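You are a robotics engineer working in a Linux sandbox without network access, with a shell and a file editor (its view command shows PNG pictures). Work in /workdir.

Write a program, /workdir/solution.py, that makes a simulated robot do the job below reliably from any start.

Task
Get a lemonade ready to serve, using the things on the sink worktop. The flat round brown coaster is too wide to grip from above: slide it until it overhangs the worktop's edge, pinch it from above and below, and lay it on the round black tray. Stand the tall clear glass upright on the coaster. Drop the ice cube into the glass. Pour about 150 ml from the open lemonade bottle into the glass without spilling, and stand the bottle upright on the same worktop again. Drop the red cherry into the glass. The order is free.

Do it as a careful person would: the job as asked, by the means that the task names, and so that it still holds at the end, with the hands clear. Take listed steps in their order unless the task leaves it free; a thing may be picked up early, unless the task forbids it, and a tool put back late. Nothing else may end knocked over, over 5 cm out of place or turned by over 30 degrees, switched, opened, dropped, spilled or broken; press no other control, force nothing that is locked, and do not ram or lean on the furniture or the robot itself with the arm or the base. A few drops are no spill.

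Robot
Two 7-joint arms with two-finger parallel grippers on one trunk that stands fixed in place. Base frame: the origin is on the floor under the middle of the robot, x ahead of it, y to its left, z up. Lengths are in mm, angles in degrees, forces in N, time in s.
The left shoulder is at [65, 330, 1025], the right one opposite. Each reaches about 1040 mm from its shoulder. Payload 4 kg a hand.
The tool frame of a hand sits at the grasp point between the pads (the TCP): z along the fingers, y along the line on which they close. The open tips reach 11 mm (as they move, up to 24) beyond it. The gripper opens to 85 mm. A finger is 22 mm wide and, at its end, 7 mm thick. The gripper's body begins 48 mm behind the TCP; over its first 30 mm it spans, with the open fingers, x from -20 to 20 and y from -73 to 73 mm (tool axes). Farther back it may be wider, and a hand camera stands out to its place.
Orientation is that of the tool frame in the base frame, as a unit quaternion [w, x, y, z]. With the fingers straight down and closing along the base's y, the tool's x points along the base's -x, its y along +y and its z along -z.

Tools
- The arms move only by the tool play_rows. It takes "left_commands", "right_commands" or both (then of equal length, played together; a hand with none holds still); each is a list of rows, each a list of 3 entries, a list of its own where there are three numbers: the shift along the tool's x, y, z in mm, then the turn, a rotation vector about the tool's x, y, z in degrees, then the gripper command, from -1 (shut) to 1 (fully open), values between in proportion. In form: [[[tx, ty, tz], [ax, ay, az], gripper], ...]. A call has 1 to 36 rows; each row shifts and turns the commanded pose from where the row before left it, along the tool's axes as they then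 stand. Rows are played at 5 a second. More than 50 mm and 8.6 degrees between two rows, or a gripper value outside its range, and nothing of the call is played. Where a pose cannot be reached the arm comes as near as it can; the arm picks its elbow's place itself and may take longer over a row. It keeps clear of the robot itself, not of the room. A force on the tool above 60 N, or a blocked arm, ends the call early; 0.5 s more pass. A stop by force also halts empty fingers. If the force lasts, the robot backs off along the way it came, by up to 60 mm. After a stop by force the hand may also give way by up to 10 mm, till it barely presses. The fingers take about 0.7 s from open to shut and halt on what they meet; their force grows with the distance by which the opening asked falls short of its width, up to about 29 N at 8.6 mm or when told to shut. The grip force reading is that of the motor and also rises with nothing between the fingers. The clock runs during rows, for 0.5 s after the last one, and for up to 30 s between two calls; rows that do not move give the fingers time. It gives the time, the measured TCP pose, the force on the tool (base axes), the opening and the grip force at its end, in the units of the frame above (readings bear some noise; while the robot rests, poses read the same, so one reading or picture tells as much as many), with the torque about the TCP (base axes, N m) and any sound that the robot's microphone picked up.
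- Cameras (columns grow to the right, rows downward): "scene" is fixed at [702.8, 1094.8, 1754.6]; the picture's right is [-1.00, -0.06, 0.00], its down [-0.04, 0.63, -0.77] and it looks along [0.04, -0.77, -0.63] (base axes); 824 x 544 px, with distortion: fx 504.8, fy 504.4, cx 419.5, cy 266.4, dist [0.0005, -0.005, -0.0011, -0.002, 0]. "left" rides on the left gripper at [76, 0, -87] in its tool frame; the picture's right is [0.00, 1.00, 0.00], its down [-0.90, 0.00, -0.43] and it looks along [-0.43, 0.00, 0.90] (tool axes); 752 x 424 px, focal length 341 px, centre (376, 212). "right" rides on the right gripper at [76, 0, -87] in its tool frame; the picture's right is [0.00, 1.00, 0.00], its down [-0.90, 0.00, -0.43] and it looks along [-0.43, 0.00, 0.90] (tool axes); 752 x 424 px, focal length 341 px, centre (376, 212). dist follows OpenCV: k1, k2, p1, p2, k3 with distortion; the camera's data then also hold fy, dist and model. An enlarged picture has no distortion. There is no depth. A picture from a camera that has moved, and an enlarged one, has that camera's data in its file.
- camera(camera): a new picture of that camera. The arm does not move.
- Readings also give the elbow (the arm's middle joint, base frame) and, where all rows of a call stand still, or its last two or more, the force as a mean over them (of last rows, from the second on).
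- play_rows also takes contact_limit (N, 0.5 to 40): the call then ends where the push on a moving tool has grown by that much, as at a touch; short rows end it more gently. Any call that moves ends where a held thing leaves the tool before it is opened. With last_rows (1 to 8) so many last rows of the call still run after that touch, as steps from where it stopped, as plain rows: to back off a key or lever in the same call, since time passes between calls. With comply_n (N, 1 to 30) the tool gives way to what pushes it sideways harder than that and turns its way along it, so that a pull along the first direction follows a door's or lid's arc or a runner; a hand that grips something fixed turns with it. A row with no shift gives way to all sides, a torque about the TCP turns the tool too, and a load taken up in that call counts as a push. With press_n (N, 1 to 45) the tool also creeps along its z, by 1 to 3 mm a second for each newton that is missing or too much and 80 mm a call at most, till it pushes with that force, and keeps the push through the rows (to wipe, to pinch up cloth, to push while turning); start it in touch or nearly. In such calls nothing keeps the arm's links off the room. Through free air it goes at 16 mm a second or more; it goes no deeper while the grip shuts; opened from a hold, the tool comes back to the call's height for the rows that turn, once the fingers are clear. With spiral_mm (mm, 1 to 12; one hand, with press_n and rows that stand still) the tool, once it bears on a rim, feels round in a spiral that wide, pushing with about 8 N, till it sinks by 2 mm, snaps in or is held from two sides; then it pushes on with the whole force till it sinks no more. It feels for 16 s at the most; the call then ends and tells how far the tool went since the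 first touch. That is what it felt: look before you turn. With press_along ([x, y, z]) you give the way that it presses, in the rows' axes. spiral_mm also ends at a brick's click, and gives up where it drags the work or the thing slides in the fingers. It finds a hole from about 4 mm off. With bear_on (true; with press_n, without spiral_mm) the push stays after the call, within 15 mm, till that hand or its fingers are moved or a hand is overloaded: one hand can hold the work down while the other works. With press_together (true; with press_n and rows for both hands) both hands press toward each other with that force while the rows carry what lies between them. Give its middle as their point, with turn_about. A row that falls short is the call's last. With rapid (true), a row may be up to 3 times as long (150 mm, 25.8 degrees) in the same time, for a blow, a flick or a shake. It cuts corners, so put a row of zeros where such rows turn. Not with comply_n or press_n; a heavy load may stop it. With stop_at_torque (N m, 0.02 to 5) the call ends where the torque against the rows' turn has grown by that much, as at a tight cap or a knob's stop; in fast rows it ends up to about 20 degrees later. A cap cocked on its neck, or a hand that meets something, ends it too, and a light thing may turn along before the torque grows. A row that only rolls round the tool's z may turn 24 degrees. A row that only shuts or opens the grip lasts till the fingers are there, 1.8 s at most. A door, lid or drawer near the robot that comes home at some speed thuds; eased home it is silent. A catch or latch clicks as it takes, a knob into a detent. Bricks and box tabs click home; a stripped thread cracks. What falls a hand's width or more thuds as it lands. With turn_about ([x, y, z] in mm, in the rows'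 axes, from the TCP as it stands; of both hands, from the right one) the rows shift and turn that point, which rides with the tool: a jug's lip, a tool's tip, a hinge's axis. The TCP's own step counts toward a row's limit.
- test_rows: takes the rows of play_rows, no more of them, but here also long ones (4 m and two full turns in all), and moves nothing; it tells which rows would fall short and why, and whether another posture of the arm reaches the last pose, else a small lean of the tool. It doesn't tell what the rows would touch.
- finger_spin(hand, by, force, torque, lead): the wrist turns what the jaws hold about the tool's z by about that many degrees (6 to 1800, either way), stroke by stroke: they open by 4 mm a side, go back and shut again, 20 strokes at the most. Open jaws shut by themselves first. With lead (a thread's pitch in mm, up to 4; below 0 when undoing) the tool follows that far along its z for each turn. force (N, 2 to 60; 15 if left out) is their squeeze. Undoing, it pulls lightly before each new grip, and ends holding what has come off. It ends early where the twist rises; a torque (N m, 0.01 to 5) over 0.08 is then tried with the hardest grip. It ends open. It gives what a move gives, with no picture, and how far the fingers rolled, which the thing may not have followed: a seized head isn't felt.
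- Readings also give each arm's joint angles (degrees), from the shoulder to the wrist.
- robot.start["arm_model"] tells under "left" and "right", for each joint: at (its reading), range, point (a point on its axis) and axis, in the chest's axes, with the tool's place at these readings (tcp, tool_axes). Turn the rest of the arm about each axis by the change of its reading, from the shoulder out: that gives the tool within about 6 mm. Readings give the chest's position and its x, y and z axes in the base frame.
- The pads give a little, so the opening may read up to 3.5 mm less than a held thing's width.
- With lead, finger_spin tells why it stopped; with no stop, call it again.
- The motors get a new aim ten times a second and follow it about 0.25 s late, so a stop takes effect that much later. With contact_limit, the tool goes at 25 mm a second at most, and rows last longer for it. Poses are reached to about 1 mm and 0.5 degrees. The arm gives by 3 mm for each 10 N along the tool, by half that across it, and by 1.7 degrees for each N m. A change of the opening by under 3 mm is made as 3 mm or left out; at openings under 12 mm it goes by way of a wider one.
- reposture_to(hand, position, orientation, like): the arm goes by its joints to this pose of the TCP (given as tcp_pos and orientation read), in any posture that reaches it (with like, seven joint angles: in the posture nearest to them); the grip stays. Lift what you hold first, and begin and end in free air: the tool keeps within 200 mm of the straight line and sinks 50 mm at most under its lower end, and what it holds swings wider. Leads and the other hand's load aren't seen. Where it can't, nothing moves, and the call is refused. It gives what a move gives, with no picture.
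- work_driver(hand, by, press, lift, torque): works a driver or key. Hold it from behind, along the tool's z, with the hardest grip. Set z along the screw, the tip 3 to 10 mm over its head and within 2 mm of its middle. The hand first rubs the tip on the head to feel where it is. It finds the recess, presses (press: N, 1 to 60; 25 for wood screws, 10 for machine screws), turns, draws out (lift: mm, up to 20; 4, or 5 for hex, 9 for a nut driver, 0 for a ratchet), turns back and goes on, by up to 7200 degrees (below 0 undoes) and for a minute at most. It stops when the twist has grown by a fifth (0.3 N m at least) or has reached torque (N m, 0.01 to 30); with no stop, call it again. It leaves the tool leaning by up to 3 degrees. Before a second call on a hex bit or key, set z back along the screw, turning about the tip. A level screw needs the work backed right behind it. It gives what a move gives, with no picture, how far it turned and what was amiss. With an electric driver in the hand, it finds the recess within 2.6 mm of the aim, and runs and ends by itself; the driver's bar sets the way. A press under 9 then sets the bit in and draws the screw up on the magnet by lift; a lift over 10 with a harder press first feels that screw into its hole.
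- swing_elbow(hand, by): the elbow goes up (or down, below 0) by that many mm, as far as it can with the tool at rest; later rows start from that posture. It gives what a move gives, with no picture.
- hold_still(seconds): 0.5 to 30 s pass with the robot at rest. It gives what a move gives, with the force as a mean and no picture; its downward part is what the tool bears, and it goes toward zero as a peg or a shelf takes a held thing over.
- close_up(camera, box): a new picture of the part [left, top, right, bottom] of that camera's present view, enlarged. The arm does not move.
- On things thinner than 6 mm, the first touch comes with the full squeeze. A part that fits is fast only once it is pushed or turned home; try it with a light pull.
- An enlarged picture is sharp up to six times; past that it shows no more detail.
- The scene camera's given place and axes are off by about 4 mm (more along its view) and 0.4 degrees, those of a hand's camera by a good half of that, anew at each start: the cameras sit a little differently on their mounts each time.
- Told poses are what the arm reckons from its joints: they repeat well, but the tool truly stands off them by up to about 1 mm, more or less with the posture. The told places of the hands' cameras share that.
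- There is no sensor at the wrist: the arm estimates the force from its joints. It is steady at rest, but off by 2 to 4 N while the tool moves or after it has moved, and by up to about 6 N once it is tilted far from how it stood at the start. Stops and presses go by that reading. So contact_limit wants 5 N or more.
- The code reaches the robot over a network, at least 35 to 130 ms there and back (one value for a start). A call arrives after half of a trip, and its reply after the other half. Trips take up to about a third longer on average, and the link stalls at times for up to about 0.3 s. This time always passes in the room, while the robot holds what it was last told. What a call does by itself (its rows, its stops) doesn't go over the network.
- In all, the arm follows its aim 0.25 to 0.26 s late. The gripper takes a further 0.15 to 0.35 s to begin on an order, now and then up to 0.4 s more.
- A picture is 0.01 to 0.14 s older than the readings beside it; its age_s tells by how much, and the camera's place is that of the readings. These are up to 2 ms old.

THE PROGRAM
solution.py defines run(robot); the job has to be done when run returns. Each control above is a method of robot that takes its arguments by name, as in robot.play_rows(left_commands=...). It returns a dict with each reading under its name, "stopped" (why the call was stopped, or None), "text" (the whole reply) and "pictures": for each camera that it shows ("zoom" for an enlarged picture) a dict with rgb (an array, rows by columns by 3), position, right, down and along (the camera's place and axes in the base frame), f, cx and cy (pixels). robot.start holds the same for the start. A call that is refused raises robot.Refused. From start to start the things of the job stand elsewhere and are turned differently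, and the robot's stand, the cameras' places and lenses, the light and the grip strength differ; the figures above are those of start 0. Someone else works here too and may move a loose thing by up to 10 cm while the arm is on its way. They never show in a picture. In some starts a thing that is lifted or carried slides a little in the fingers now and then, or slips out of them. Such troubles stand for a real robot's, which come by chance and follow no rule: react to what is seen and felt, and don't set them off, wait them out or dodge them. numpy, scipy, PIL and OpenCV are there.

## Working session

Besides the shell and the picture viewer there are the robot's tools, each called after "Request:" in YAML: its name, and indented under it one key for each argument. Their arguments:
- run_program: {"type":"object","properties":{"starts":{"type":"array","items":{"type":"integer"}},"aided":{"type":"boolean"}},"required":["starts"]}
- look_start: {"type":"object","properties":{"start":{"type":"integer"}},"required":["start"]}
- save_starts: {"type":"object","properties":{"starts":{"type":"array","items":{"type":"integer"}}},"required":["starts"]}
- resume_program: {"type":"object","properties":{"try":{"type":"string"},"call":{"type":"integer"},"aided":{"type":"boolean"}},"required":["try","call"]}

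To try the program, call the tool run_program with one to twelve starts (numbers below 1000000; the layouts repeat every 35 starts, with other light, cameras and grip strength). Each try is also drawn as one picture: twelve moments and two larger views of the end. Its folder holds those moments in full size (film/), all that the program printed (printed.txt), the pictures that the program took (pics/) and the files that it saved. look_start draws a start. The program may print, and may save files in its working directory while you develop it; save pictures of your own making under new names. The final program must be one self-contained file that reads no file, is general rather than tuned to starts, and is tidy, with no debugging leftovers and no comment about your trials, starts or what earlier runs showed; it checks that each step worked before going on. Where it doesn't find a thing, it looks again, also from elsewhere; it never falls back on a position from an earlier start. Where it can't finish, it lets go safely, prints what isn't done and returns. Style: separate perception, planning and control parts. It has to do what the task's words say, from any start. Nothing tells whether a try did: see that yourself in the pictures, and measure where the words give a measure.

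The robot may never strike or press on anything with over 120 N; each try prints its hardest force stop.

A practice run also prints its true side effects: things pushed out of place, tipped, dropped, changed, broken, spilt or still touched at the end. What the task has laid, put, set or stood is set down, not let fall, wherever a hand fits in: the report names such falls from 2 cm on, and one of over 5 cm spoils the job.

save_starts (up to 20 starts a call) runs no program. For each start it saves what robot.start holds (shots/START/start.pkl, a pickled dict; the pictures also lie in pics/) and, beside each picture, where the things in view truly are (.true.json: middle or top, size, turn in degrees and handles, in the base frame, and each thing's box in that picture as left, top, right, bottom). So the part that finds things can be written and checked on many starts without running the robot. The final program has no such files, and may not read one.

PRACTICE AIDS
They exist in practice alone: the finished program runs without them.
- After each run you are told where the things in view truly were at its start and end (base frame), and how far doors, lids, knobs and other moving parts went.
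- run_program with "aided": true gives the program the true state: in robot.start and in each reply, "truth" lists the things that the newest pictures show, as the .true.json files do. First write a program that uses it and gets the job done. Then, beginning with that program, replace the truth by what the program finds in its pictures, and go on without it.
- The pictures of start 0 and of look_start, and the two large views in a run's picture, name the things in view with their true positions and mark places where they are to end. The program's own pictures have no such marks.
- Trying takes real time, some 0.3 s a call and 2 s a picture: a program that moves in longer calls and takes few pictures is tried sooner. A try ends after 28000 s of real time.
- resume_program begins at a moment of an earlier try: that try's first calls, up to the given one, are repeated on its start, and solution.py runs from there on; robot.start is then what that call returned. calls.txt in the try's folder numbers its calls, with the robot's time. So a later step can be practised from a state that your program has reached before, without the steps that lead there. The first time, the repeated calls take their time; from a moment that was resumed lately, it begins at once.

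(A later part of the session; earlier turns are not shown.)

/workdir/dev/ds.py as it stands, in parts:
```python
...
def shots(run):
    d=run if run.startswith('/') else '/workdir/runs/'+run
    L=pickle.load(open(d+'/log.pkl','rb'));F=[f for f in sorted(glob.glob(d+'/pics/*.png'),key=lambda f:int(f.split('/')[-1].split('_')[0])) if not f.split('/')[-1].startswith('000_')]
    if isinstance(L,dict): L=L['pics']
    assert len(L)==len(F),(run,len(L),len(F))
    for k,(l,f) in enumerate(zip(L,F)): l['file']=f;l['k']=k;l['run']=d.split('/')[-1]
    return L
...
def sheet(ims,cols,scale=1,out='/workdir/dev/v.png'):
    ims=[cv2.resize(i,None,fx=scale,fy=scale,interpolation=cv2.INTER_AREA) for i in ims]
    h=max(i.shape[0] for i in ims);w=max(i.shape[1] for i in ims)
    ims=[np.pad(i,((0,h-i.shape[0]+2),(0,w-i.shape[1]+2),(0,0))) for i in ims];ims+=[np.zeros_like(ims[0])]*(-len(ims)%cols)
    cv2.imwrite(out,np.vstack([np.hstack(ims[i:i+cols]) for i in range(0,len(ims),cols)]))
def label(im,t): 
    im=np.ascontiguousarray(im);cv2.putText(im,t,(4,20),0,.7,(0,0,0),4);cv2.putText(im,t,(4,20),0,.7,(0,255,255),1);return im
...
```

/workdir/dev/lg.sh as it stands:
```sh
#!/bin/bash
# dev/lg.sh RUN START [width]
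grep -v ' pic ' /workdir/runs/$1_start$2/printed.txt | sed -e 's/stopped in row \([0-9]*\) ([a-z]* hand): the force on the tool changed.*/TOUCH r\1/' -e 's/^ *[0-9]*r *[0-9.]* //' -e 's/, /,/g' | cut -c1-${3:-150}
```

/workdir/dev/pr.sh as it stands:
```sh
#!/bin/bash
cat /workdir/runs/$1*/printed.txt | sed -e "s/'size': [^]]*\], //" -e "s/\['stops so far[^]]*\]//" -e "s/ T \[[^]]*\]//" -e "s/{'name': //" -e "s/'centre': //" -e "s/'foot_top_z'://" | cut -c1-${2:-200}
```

View /workdir/runs/009_start17/film.png

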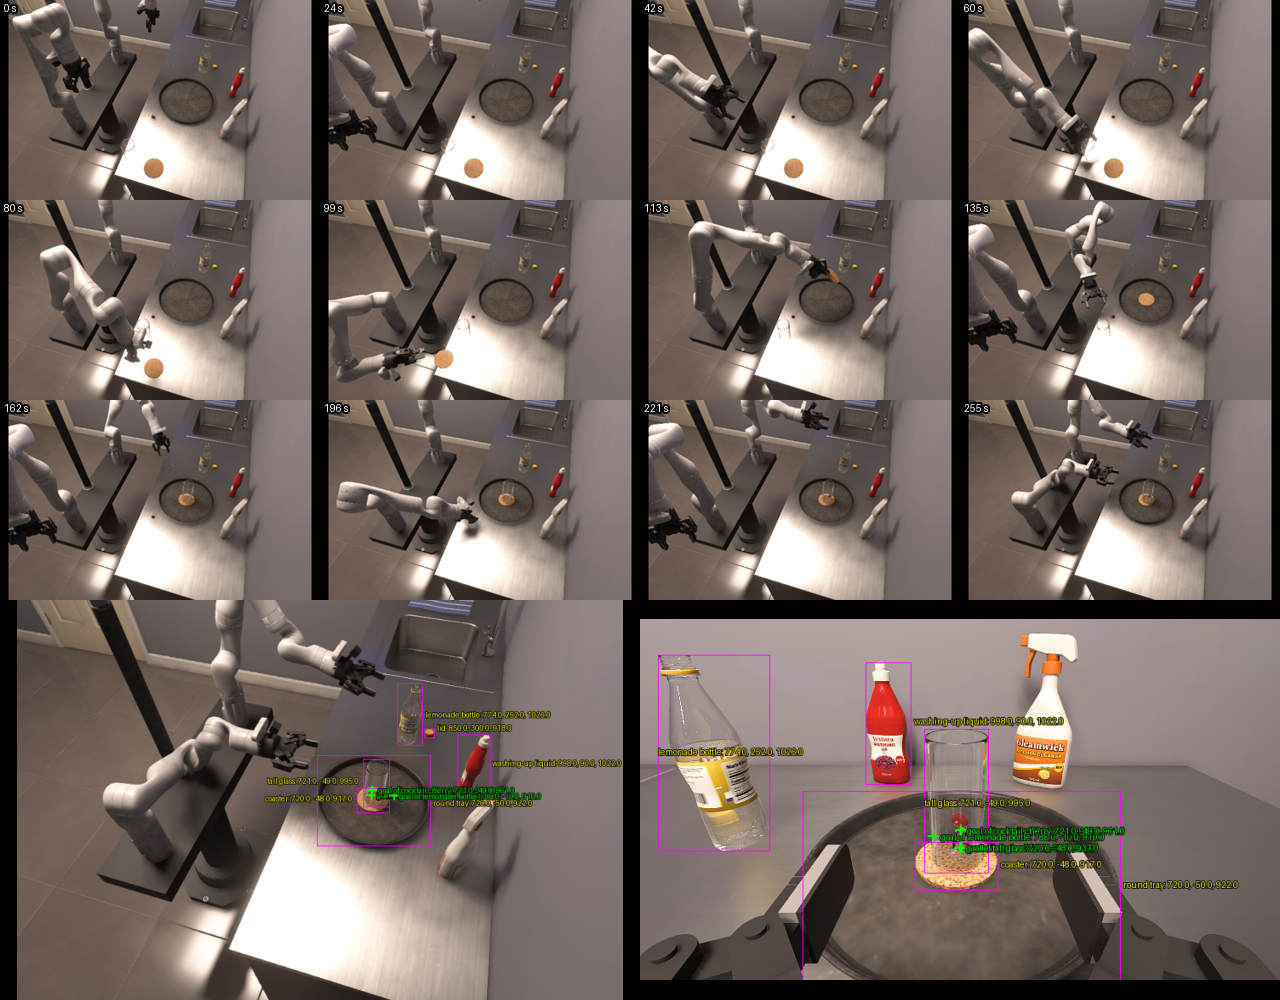

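```bash
cd /workdir && cat dev/exp2.py | head -80; dev/pr.sh 008 | cut -c1-200 | tail -50; ls runs/008_start0/pics | head -80
```

```text
def hzoom(robot,H_,X,r):
    P=H_.pose
    p=dict(position=P.place([76,0,-87]),right=P.R@[0,1,0],down=P.R@[-0.9035,0,-0.4285],along=P.R@[-0.4285,0,0.9035],f=341.1,cx=376,cy=212)
    u,v,z=proj(p,X);h=r*p['f']/z
    u=np.clip(u,1.77*h,752-1.77*h);v=np.clip(v,h,424-h)
    return robot.close_up(camera=H_.side,box=[int(u-h*1.77),int(v-h),int(u+h*1.77),int(v+h)])
def run(robot):
    SCENE[0]=robot.camera(camera='scene')['pictures']['scene']
    R=H(robot,'right');L=H(robot,'left');L.g=-1
    g=np.array([769,50,920.])
    R.go(Pose(vec(g-heading(50)*170,1035),aim(50,0)))
    az=-10;d=heading(az-90)
    lip=np.array([133,11,0.])
    def at(t,h=22):
        return holding(lip,vec(g-d*8,1070+h),turn(heading(az),t)@aim(az,0))
    L.go(Pose(vec(g-d*170,1055),aim(az,0)),step=20,deg=4)
    robot.camera(camera='right')
    L.go(at(30,70),at(45,50),at(60,30),step=15,deg=4)
    for t in (60,66,70,73,76,78,80,82,84,86,88,90):
        L.go(at(t),deg=1)
        L.still(3);L.still(1)
        print('tilt',t);truth(robot.camera(camera='right'),'lemonade bottle')
        if t in (76,84,90): zoom(robot,g+UP*100,130)
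    L.go(at(70),at(60,30),at(45,50),at(30,70),Pose(vec(g-d*170,1055),aim(az,0)),step=15,deg=4);L.still(2)
    robot.camera(camera='right');robot.camera(camera='left');zoom(robot,g+UP*80,100)
    for pitch in (0,20,40):
        R.go(holding(np.array([76,0,-87.])+np.array([-0.4285,0,0.9035])*300,g+UP*75,aim(50,pitch)))
        hzoom(robot,R,g+UP*75,95)
 147.6 l go         [792.9, 186.0, 1064.1] F [1.0, -1.4, 0.3] w 58.0 27.9 q [-3, 45, -22, 108, -3, -61, 90]  
 151.2 l still      [793.0, 186.1, 1064.1] F [0.91, -1.55, 0.38] w 58.0 27.8 q [-3, 45, -22, 108, -3, -61, 90]  
 152.8 l still      [793.0, 186.1, 1064.1] F [0.93, -1.54, 0.37] w 58.0 28.8 q [-3, 45, -22, 108, -3, -61, 90]  
tilt 73
   truth 'lemonade bottle', [791.0, 171.0, 1069.0], 'yaw': -24.0, 'tilt': 73,  [990.0, 1148.0]}
 154.4 l go         [793.6, 186.8, 1070.0] F [1.6, 0.2, -0.1] w 58.0 28.9 q [-2, 44, -21, 108, -3, -60, 92]  
 158.1 l still      [793.6, 187.0, 1070.0] F [1.63, 0.14, -0.11] w 58.0 28.5 q [-2, 44, -21, 108, -4, -60, 92]  
 159.7 l still      [793.6, 187.0, 1070.0] F [1.67, 0.15, -0.1] w 58.0 28.3 q [-2, 44, -21, 108, -4, -60, 92]  
tilt 76
   truth 'lemonade bottle', [791.0, 172.0, 1074.0], 'yaw': -22.0, 'tilt': 76,  [1001.0, 1148.0]}
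 161.1 l go         [792.7, 188.5, 1075.0] F [3.0, -0.2, -2.5] w 58.0 28.0 q [-2, 43, -20, 108, -3, -59, 93]  
 164.8 l still      [792.8, 188.6, 1074.9] F [1.3, 0.31, -1.07] w 58.0 28.3 q [-2, 43, -20, 108, -3, -60, 93]  
 166.4 l still      [792.8, 188.6, 1074.9] F [1.27, 0.32, -1.0] w 58.0 28.0 q [-2, 43, -20, 108, -3, -60, 93]  
tilt 78
   truth 'lemonade bottle', [791.0, 173.0, 1078.0], 'yaw': -20.0, 'tilt': 78,  [1008.0, 1148.0]}
 167.5 l go         [793.9, 188.7, 1079.9] F [0.3, 0.0, 0.1] w 58.0 28.1 q [-2, 42, -20, 107, -3, -59, 95]  
 171.2 l still      [794.0, 188.8, 1080.0] F [1.47, 0.87, 0.07] w 58.0 28.3 q [-2, 42, -20, 107, -3, -59, 95]  
 172.8 l still      [794.0, 188.8, 1080.0] F [1.5, 0.93, 0.1] w 58.0 28.4 q [-2, 42, -20, 107, -3, -59, 95]  
tilt 80
   truth 'lemonade bottle', [792.0, 173.0, 1083.0], 'yaw': -19.0, 'tilt': 79,  [1016.0, 1150.0]}
 174.1 l go         [793.6, 188.7, 1085.1] F [1.3, -0.4, -1.7] w 58.0 28.2 q [-1, 41, -19, 107, -4, -58, 96]  
 177.8 l still      [793.6, 188.8, 1084.7] F [1.0, -0.07, -1.08] w 58.0 28.4 q [-1, 41, -19, 107, -4, -58, 96]  
 179.4 l still      [793.6, 188.8, 1084.8] F [0.99, -0.04, -1.07] w 58.0 28.6 q [-1, 41, -19, 107, -4, -58, 96]  
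tilt 82
   truth 'lemonade bottle', [791.0, 173.0, 1087.0], 'yaw': -17.0, 'tilt': 82,  [1024.0, 1150.0]}
 180.5 l go         [792.9, 189.4, 1088.8] F [2.3, 0.5, -0.8] w 58.0 28.3 q [-2, 41, -19, 107, -4, -57, 98]  
 184.1 l still      [792.8, 189.3, 1088.6] F [2.93, 0.19, -0.96] w 58.0 28.4 q [-2, 41, -19, 107, -4, -57, 98]  
 185.8 l still      [792.8, 189.3, 1088.6] F [2.95, 0.21, -0.82] w 58.0 28.6 q [-2, 41, -19, 107, -4, -57, 98]  
tilt 84
   truth 'lemonade bottle', [791.0, 174.0, 1091.0], 'yaw': -16.0, 'tilt': 84,  [1031.0, 1150.0]}
 187.3 l go         [793.0, 189.5, 1093.9] F [0.1, 0.5, -0.2] w 58.0 28.3 q [-1, 40, -18, 107, -4, -57, 100]  
 190.9 l still      [793.0, 189.5, 1093.9] F [0.06, 0.44, -0.09] w 58.0 28.6 q [-1, 40, -18, 107, -4, -57, 100]  
 192.5 l still      [793.0, 189.5, 1093.9] F [0.09, 0.46, 0.05] w 58.0 28.3 q [-1, 40, -18, 107, -4, -57, 100]  
tilt 86
   truth 'lemonade bottle', [791.0, 174.0, 1095.0], 'yaw': -14.0, 'tilt': 86,  [1040.0, 1151.0]}
 193.7 l go         [794.3, 189.1, 1098.9] F [2.3, 1.2, -0.3] w 58.0 27.7 q [-1, 40, -18, 107, -4, -56, 101]  
 197.3 l still      [794.0, 189.2, 1098.5] F [2.11, 0.71, -0.45] w 58.0 27.6 q [-1, 40, -18, 107, -4, -56, 101]  
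 198.9 l still      [794.0, 189.2, 1098.5] F [2.11, 0.73, -0.26] w 58.0 27.9 q [-1, 40, -18, 107, -4, -56, 101]  
tilt 88
   truth 'lemonade bottle', [792.0, 173.0, 1099.0], 'yaw': -12.0, 'tilt': 88,  [1048.0, 1150.0]}
 200.3 l go         [793.2, 188.1, 1103.1] F [0.6, 0.9, 0.2] w 58.0 28.3 q [0, 39, -17, 107, -4, -55, 103]  
 203.9 l still      [793.3, 188.5, 1103.0] F [1.22, 1.27, -0.13] w 58.0 27.5 q [0, 39, -17, 107, -4, -55, 103]  
 205.5 l still      [793.3, 188.5, 1103.0] F [1.22, 1.24, 0.04] w 58.0 27.6 q [0, 39, -17, 107, -4, -55, 103]  
tilt 90
   truth 'lemonade bottle', [791.0, 173.0, 1103.0], 'yaw': -11.0, 'tilt': 90,  [1056.0, 1151.0]}
 211.2 l go         [798.9, 218.0, 1054.7] F [0.8, 0.0, 1.8] w 56.8 25.2 q [-24, 56, -50, 107, 0, -61, 40]  
 213.8 l still      [799.0, 218.0, 1055.2] F [0.7, -0.37, 1.8] w 56.8 24.6 q [-24, 56, -50, 107, 0, -61, 40]  
 215.1 r go         [651.0, -91.5, 1046.7] F [1.0, -5.2, -3.1] w 84.8 0.1 q [-12, 43, -17, 117, 53, -68, -10]  
 216.7 r go         [669.4, -69.2, 1107.9] F [-0.5, -4.3, -2.4] w 84.8 0.0 q [-7, 26, -16, 103, 80, -36, -53]  
 218.9 r go         [700.6, -31.5, 1153.4] F [-0.3, -5.5, -2.5] w 84.8 0.1 q [19, 27, 10, 72, 134, -48, -120]  
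097_scene.json
097_scene.png
098_scene.json
098_scene.png
101_right.json
101_right.png
107_right.json
107_right.png
112_right.json
112_right.png
117_right.json
117_right.png
122_right.json
122_right.png
126_right.json
126_right.png
127_zoom.json
127_zoom.png
132_right.json
132_right.png
137_right.json
137_right.png
141_right.json
141_right.png
146_right.json
146_right.png
147_zoom.json
147_zoom.png
152_right.json
152_right.png
156_right.json
156_right.png
161_right.json
161_right.png
162_zoom.json
162_zoom.png
165_right.json
165_right.png
166_left.json
166_left.png
167_zoom.json
167_zoom.png
170_zoom.json
170_zoom.png
172_zoom.json
172_zoom.png
174_zoom.json
174_zoom.png
```

```bash
cd /workdir && python3 - <<'E'
import cv2,numpy as np,sys
sys.path.insert(0,'dev')
from ds import sheet,label
d='runs/008_start0/pics/'
ims=[label(cv2.resize(cv2.imread(d+f'{k}_right.png')[20:300,250:520],None,fx=1.5,fy=1.5,interpolation=cv2.INTER_CUBIC),str(k)) for k in (101,126,137,141,146,152,156,161,165)]
ims.append(cv2.resize(cv2.imread(d+'170_zoom.png')[:,170:600],(405,420)))
sheet(ims,5,0.9)
E
```

```text
(no output)
```

View /workdir/dev/v.png

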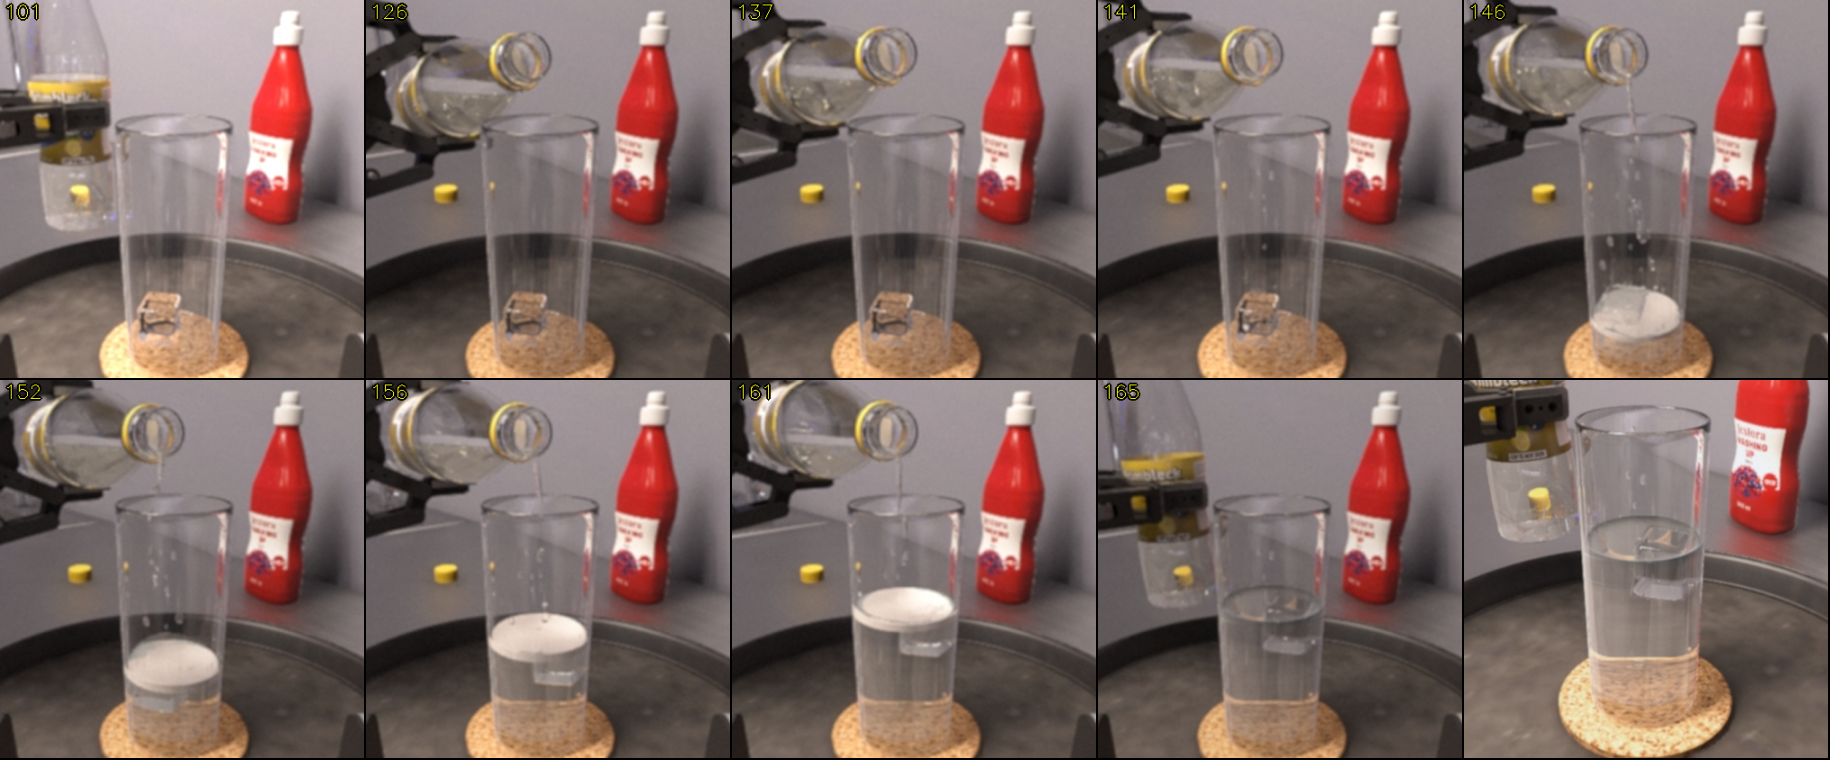

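```bash
cd /workdir && export OMP_NUM_THREADS=1 && python3 - <<'E'
import sys;sys.path.insert(0,'dev')
from ds import *
for n in (1,4,6,17):
    for l in shots(f'009_start{n}'):
        for s,(p,R,w,h,q) in l['hands'].items():
            if h and l['tool']=='camera':
                t=l['truth'][h];print(n,l['k'],l['tag'],s,h,'w',w,np.round((np.array(t['centre'])-p)@R,1),t['tilt'],'shown' if t['name'] in l['shown'] else 'STALE')
print(l['truth']['bottle'],l['truth']['cherry'])
E
dev/pr.sh 008 | cut -c1-200 | head -24; dev/lg.sh 009 6 | tail -22; dev/lg.sh 009 4 | tail -22
```

```text
1 21 lay_coaster:tray left coaster w 6.0 [-0.9 -0.5 58.6] 40 shown
1 29 stand:coaster right glass w 62.4 [-25.1  -0.3   4. ] 0 shown
1 37 drop:glass left ice w 26.0 [-8.7  0.  15.8] 1 shown
4 21 lay_coaster:tray right coaster w 6.0 [ 0.   0.3 54.6] 39 shown
4 29 stand:coaster right glass w 62.7 [-36.1  -0.2  18.5] 1 shown
4 37 drop:glass right ice w 26.1 [-6.1  1.3 14.2] 0 shown
6 33 lay_coaster:tray left coaster w 6.1 [-1.2  0.3 49.5] 40 shown
6 41 stand:coaster right glass w 61.9 [-25.    1.8   4.2] 0 shown
6 49 drop:glass left ice w 26.0 [-7.3 -0.2 16.9] 1 shown
6 57 drop:glass left cherry w 15.2 [-8.6  0.  17.7] 0 shown
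6 65 pour:glass left bottle w 57.2 [17.1  0.9  1.7] 0 shown
6 67 lip left bottle w 57.2 [17.1  0.8  1.1] 45 shown
17 27 lay_coaster:tray right coaster w 6.0 [-0.7  1.9 55.3] 41 shown
17 35 stand:coaster left glass w 61.2 [-27.6   0.    4.9] 0 shown
17 43 drop:glass left ice w 26.0 [-7.   0.  17.5] 1 shown
17 51 drop:glass right cherry w 14.5 [-8.1 -1.7 17.4] 10 shown
17 59 pour:glass left bottle w 58.5 [15.2 -0.5 -2.4] 0 shown
17 61 lip left bottle w 58.5 [ 6.2 -0.3 -1.2] 46 shown
{'name': 'lemonade bottle', 'centre': [774.0, 252.0, 1026.0], 'size': [66.0, 66.0, 233.0], 'yaw': 128.0, 'tilt': 0, 'foot_top_z': [910.0, 1143.0]} {'name': 'cocktail cherry', 'centre': [736.0, -53.0, 964.0], 'size': [21.0, 20.0, 19.0], 'yaw': 26.0, 'tilt': 67, 'foot_top_z': [948.0, 980.0]}
 117.5 r go         [659.1, -79.5, 1036.2] F [1.4, -3.8, -3.0] w 84.8 0.1 q [-10, 45, -17, 116, 52, -67, -8]  
 121.9 l go         [799.8, 218.5, 1055.7] F [1.0, 0.2, -0.4] w 58.0 28.1 q [-24, 57, -52, 107, -1, -61, 42]  
 125.8 l go         [791.5, 175.9, 1042.1] F [0.9, 0.7, -0.1] w 58.0 28.3 q [-5, 49, -28, 108, -4, -64, 82]  
 126.8 l go         [791.4, 176.8, 1035.0] F [2.2, -0.2, 0.8] w 58.0 28.0 q [-5, 50, -27, 108, -3, -66, 82]  
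 130.4 l still      [791.5, 176.9, 1035.3] F [2.16, -0.21, 0.8] w 58.0 27.9 q [-5, 50, -27, 108, -3, -66, 82]  
 132.1 l still      [791.5, 176.9, 1035.3] F [2.12, -0.23, 0.85] w 58.0 28.0 q [-5, 50, -27, 108, -3, -66, 82]  
tilt 60
   truth 'lemonade bottle', [789.0, 163.0, 1044.0], 'yaw': -33.0, 'tilt': 60,  [945.0, 1142.0]}
 134.0 l go         [791.7, 182.5, 1048.3] F [1.2, -0.2, -1.5] w 58.0 28.2 q [-4, 47, -25, 108, -3, -63, 85]  
 137.6 l still      [791.8, 182.2, 1048.4] F [1.2, -0.14, -1.42] w 58.0 28.7 q [-4, 47, -25, 108, -3, -63, 85]  
 139.3 l still      [791.7, 182.1, 1048.4] F [1.19, -0.12, -1.44] w 58.0 28.0 q [-4, 47, -25, 108, -3, -63, 85]  
tilt 66
   truth 'lemonade bottle', [790.0, 168.0, 1055.0], 'yaw': -29.0, 'tilt': 65,  [964.0, 1146.0]}
 141.0 l go         [792.9, 185.2, 1057.1] F [2.0, -0.6, -0.7] w 58.0 28.6 q [-4, 46, -23, 108, -3, -62, 88]  
 144.6 l still      [793.0, 185.2, 1056.8] F [1.97, -0.78, -0.89] w 58.0 27.9 q [-4, 46, -23, 108, -3, -63, 88]  
 146.3 l still      [793.0, 185.1, 1056.8] F [1.94, -0.8, -0.91] w 58.0 28.0 q [-4, 46, -23, 108, -3, -63, 88]  
tilt 70
   truth 'lemonade bottle', [791.0, 170.0, 1063.0], 'yaw': -26.0, 'tilt': 70,  [979.0, 1146.0]}
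 147.6 l go         [792.9, 186.0, 1064.1] F [1.0, -1.4, 0.3] w 58.0 27.9 q [-3, 45, -22, 108, -3, -61, 90]  
 151.2 l still      [793.0, 186.1, 1064.1] F [0.91, -1.55, 0.38] w 58.0 27.8 q [-3, 45, -22, 108, -3, -61, 90]  
 152.8 l still      [793.0, 186.1, 1064.1] F [0.93, -1.54, 0.37] w 58.0 28.8 q [-3, 45, -22, 108, -3, -61, 90]  
tilt 73
   truth 'lemonade bottle', [791.0, 171.0, 1069.0], 'yaw': -24.0, 'tilt': 73,  [990.0, 1148.0]}
 154.4 l go         [793.6, 186.8, 1070.0] F [1.6, 0.2, -0.1] w 58.0 28.9 q [-2, 44, -21, 108, -3, -60, 92]  
 215.1 l play 19 [556,168,937] F [1,0,2] w 56.0 0 q [30,26,-9,112,67,42,-112]  
 216.7 l play  1 [556,168,937] F [1,0,2] w 15.6 24 q [30,26,-9,112,67,42,-112]  
 220.7 l play 15 [642,348,1128] F [0,-3,0] w 15.2 24 q [-21,12,-23,93,10,36,-8]  
 223.0 l play  7 [718,350,1111] F [-2,0,1] w 15.2 24 q [-16,23,-22,81,16,38,-12]  
      truth: cherry [723.0,350.0,1093.0] -> [719.0,365.0,945.0] tilt 71
 224.4 l play  1 [718,350,1112] F [-1,0,1] w 32.9 0 q [-17,23,-22,81,16,39,-12]  ['heard: thud']
      truth: cherry [719.0,365.0,945.0] -> [724.0,363.0,942.0] tilt 99
 225.8 l play  4 [642,347,1127] F [1,-1,2] w 32.9 0 q [-22,12,-24,92,11,36,-9]  
 231.2 l play 10 [518,733,1076] F [1,-3,0] w 85.1 0 q [-100,54,-63,127,24,-51,34]  
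 232.9 l play  1 [516,735,1075] F [2,-2,-1] w 85.1 0 q [-100,55,-63,126,26,-50,34]  
 234.4 l play  3 [578,759,1075] F [-1,-2,1] w 85.1 0 q [-92,57,-61,116,23,-47,33]  
 237.2 l play  9 [655,792,1010] F [-1,-3,0] w 85.1 0 q [-80,68,-56,102,25,-47,35]  
 239.1 l play  1 [655,792,1010] F [0,-3,0] w 57.2 24 q [-80,67,-56,102,25,-47,36]  
 250.5 r play 30 [599,188,1062] F [1,1,2] w 85.1 0 q [-2,89,-93,106,176,52,-86]  
 255.7 l play 19 [718,461,1066] F [1,-1,-3] w 57.2 24 q [-58,57,-61,120,10,-58,42]  
 258.7 l play 12 [718,459,1052] F [0,-2,-2] w 57.2 24 q [-48,49,-42,121,15,-64,70]  
 262.1 l play 12 [719,461,1066] F [-1,-2,-4] w 57.2 24 q [-58,57,-60,120,10,-59,42]  
 266.3 l play 15 [656,792,1066] F [0,-2,-2] w 57.2 23 q [-85,64,-62,99,31,-34,29]  
 267.6 l play  3 [656,791,1035] F [-2,-1,-1] w 57.2 23 q [-85,68,-61,100,32,-36,32]  
 271.1 l play 15 [656,792,1010] F [0,-1,2] w 57.2 23 q [-84,71,-60,99,34,-38,32] TOUCH r14
 272.4 l play  1 [656,792,1010] F [-1,-1,2] w 85.1 0 q [-84,71,-60,99,34,-38,32]  
 274.8 l play  9 [532,753,1075] F [0,-3,1] w 85.1 0 q [-102,59,-66,119,35,-39,29]  
 123.7 r play 19 [425,-279,938] F [0,1,1] w 62.4 0 q [97,31,78,132,15,25,-81]  
 125.1 r play  1 [425,-279,938] F [0,0,1] w 26.1 39 q [97,31,78,132,15,25,-81]  
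 128.8 r play 13 [506,-406,1125] F [-1,-2,0] w 26.1 39 q [82,16,85,101,20,56,-64]  
 131.1 r play  7 [546,-469,1110] F [-1,-1,2] w 26.1 39 q [59,20,74,98,13,48,-54]  
      truth: ice [547.0,-473.0,1095.0] -> [544.0,-477.0,947.0] tilt 90
 132.3 r play  1 [546,-468,1109] F [-1,-1,1] w 44.7 0 q [59,20,74,98,13,48,-54]  ['heard: thud']
 133.7 r play  4 [505,-406,1126] F [2,0,-1] w 44.7 0 q [82,15,85,101,21,56,-65]  
 138.4 r play 12 [374,-533,1037] F [1,-1,2] w 56.7 0 q [88,-34,89,98,34,84,-37]  
 139.3 r play  1 [375,-534,1039] F [1,0,3] w 56.7 0 q [88,-34,88,98,34,84,-37]  
 140.8 r play  3 [338,-510,983] F [2,-1,1] w 56.7 0 q [82,-33,87,112,35,73,-40]  
 142.1 r play  2 [304,-488,981] F [2,0,0] w 56.7 0 q [74,-32,78,119,33,72,-42]  
 146.3 r play 18 [304,-488,937] F [3,-1,0] w 56.7 0 q [79,-33,86,124,37,64,-45]  
 148.0 r play  1 [304,-488,936] F [3,-1,0] w 12.0 39 q [79,-33,86,124,37,64,-45]  
 151.8 r play 14 [469,-449,1125] F [0,0,1] w 9.6 38 q [81,-25,68,101,37,68,-35]  
While trying to drop the cherry into the glass: the right hand was stopped: its load is gone.
      truth: cherry [476.0,-453.0,1110.0] -> [490.0,-469.0,919.0] tilt 95
 153.6 r play  1 [469,-449,1125] F [0,0,2] w 85.2 0 q [81,-26,68,101,37,68,-34]  ['heard: thud']
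While trying to drop the cherry into the glass: no way was found to take the cherry.
While trying to drop the cherry into the glass: no way was found to take the cherry.
While trying to drop the cherry into the glass: no way was found to take the cherry.
While trying to drop the cherry into the glass: no way was found to take the cherry.
Not done: drop the cherry into the glass
```

```bash
cd /workdir && python3 - <<'E'
import cv2,numpy as np,sys
sys.path.insert(0,'dev')
from ds import sheet,label
d='runs/008_start0/pics/'
ims=[cv2.imread(d+f'{k}_zoom.png')[:,190:570] for k in (170,172,174)]
ims+=[cv2.resize(cv2.imread(d+f'{k}_right.png')[130:280,320:450],None,fx=2.83,fy=2.83,interpolation=cv2.INTER_CUBIC) for k in (161,165)]
sheet(ims,5,1)
E
```

```text
(no output)
```

View /workdir/dev/v.png

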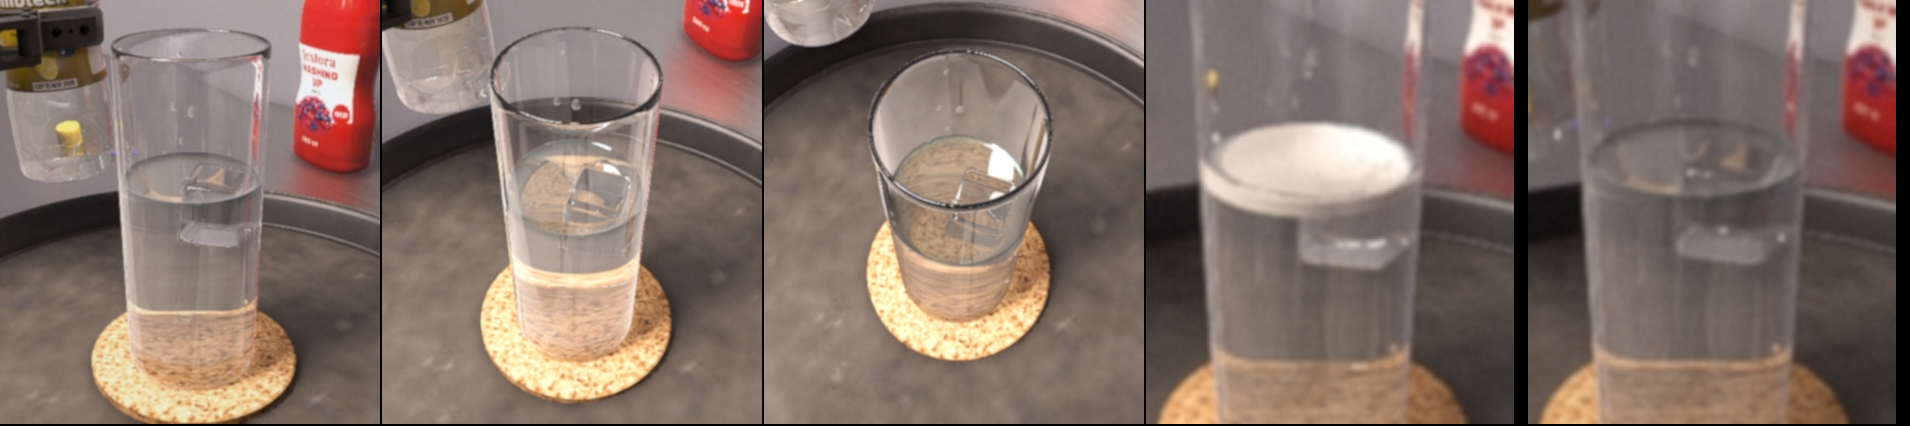

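```bash
cd /workdir && for n in 1 4 6 17; do echo == $n; grep -E 'truth:|While' runs/009_start$n/printed.txt | cut -c1-130 | head -20; done; python3 dev/ds.py 009_start6 4 0.6 13 14 15 16 17 18 19 20 21 22 23 24 25 26 27 28
```

```text
== 1
      truth: coaster [641.0, -342.0, 913.0] -> [494.0, -341.0, 913.0] tilt 0
      truth: coaster [733.0, 40.0, 948.0] -> [730.0, 42.0, 944.0] tilt 35
      truth: coaster [730.0, 42.0, 944.0] -> [727.0, 46.0, 917.0] tilt 0
      truth: ice [726.0, 47.0, 1092.0] -> [724.0, 48.0, 948.0] tilt 90
      truth: ice [724.0, 48.0, 948.0] -> [725.0, 45.0, 947.0] tilt 90
While trying to drop the cherry into the glass: the right hand was stopped: its load is gone.
      truth: cherry [663.0, 10.0, 1108.0] -> [670.0, -62.0, 919.0] tilt 97
While trying to drop the cherry into the glass: no way was found to take the cherry.
While trying to drop the cherry into the glass: no way was found to take the cherry.
While trying to drop the cherry into the glass: no way was found to take the cherry.
While trying to drop the cherry into the glass: no way was found to take the cherry.
== 4
      truth: coaster [182.0, -715.0, 913.0] -> [83.0, -615.0, 913.0] tilt 0
      truth: coaster [558.0, -466.0, 948.0] -> [554.0, -468.0, 944.0] tilt 34
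      truth: coaster [554.0, -468.0, 944.0] -> [548.0, -471.0, 917.0] tilt 0
      truth: glass [445.0, -911.0, 985.0] -> [444.0, -913.0, 985.0] tilt 1
      truth: ice [547.0, -473.0, 1095.0] -> [544.0, -477.0, 947.0] tilt 90
While trying to drop the cherry into the glass: the right hand was stopped: its load is gone.
      truth: cherry [476.0, -453.0, 1110.0] -> [490.0, -469.0, 919.0] tilt 95
While trying to drop the cherry into the glass: no way was found to take the cherry.
While trying to drop the cherry into the glass: no way was found to take the cherry.
While trying to drop the cherry into the glass: no way was found to take the cherry.
While trying to drop the cherry into the glass: no way was found to take the cherry.
== 6
While trying to lay the coaster on the tray: the fingertips did not come down on the worktop.
While trying to lay the coaster on the tray: the fingertips did not come down on the worktop.
While trying to lay the coaster on the tray: the fingertips did not come down on the worktop.
      truth: coaster [633.0, 45.0, 913.0] -> [493.0, 45.0, 913.0] tilt 0
      truth: coaster [734.0, 351.0, 950.0] -> [730.0, 351.0, 945.0] tilt 36
      truth: coaster [730.0, 351.0, 945.0] -> [722.0, 351.0, 917.0] tilt 0
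      truth: ice [722.0, 352.0, 1092.0] -> [724.0, 349.0, 949.0] tilt 82
      truth: ice [724.0, 349.0, 949.0] -> [719.0, 342.0, 947.0] tilt 90
      truth: cherry [723.0, 350.0, 1093.0] -> [719.0, 365.0, 945.0] tilt 71
      truth: cherry [719.0, 365.0, 945.0] -> [724.0, 363.0, 942.0] tilt 99
== 17
While trying to lay the coaster on the tray: the glass was in the way.
      truth: coaster [656.0, -515.0, 913.0] -> [493.0, -515.0, 913.0] tilt 0
      truth: coaster [732.0, -43.0, 950.0] -> [728.0, -45.0, 945.0] tilt 36
      truth: coaster [728.0, -45.0, 945.0] -> [720.0, -48.0, 917.0] tilt 0
      truth: ice [723.0, -51.0, 1093.0] -> [723.0, -49.0, 965.0] tilt 2
      truth: ice [723.0, -49.0, 965.0] -> [715.0, -56.0, 946.0] tilt 0
      truth: ice [715.0, -56.0, 946.0] -> [717.0, -58.0, 946.0] tilt 0
      truth: cherry [721.0, -47.0, 1094.0] -> [736.0, -53.0, 964.0] tilt 67
      truth: bottle [775.0, 249.0, 1027.0] -> [774.0, 252.0, 1026.0] tilt 0
```

View /workdir/dev/v.png

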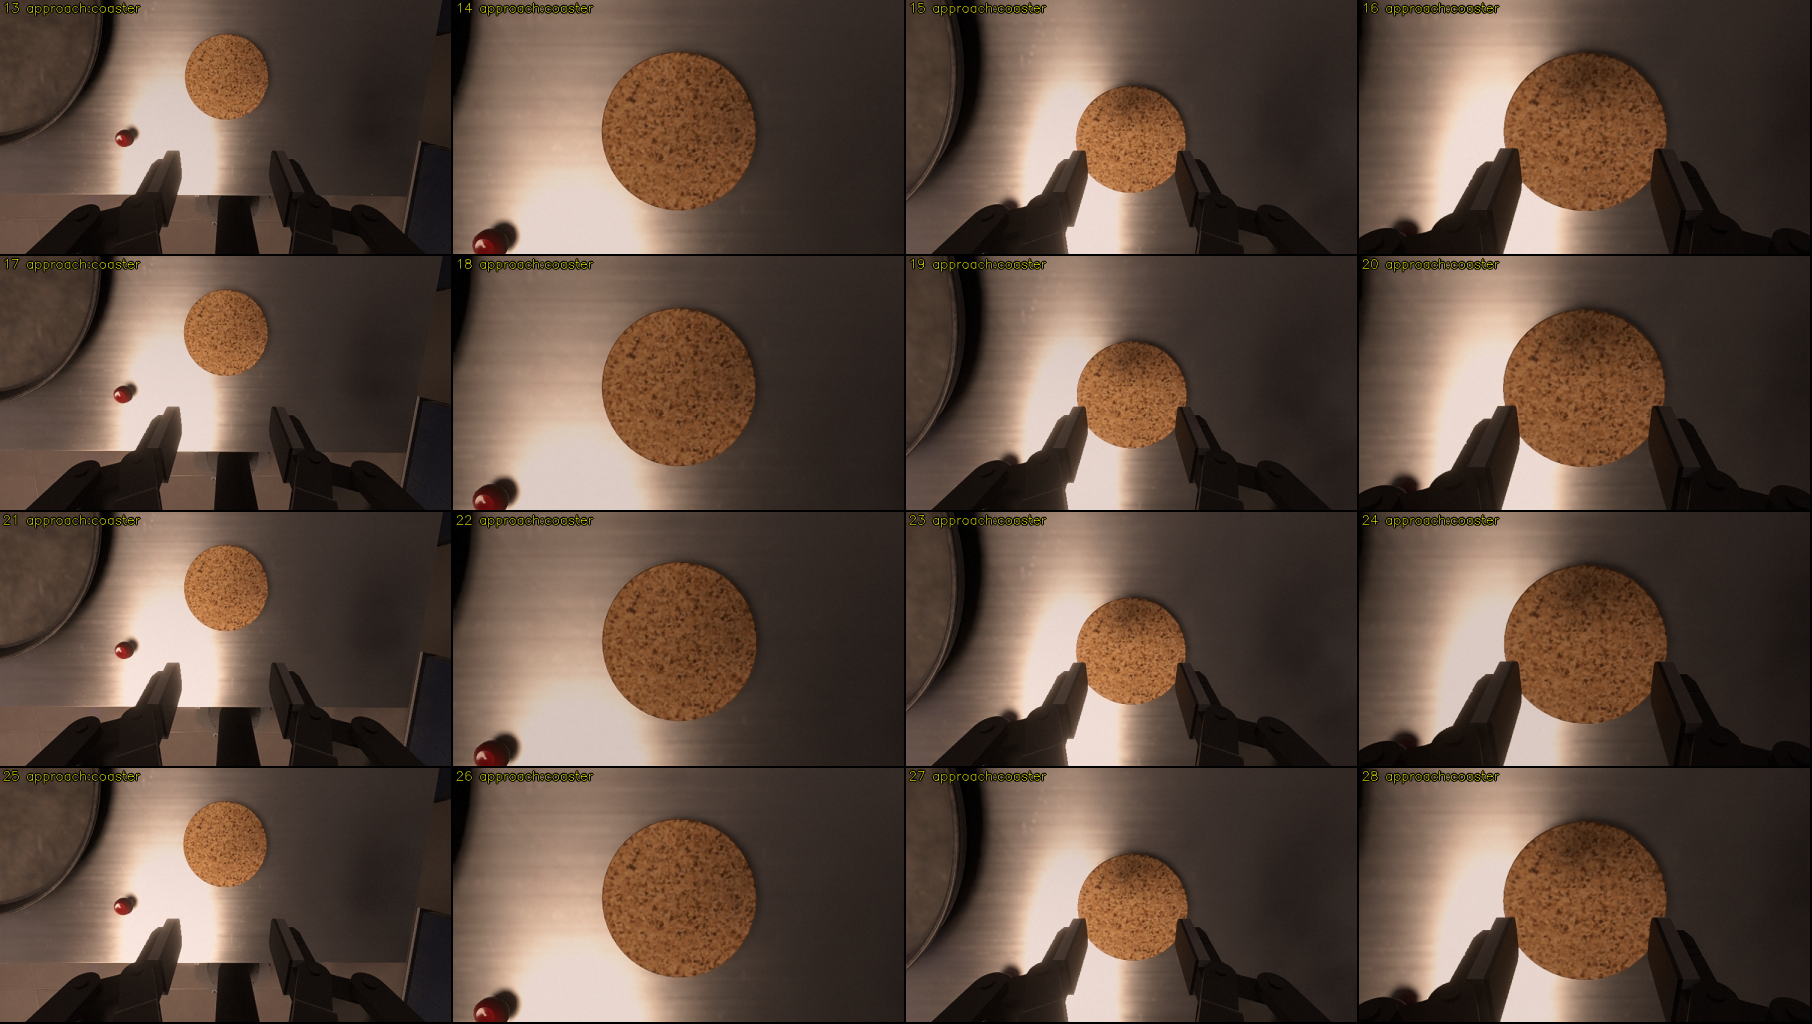

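```bash
cd /workdir && python3 dev/ds.py 009_start6 4 0.6 29 30 31 32 33 35 36 37 39 40 41 42 43 44 45 46 && cp dev/v.png dev/m0.png && python3 dev/ds.py 009_start6 4 0.6 47 48 49 50 51 52 53 55 57 60 61 62 63 65 67 68 && cp dev/v.png dev/m1.png
```

```text
(no output)
```

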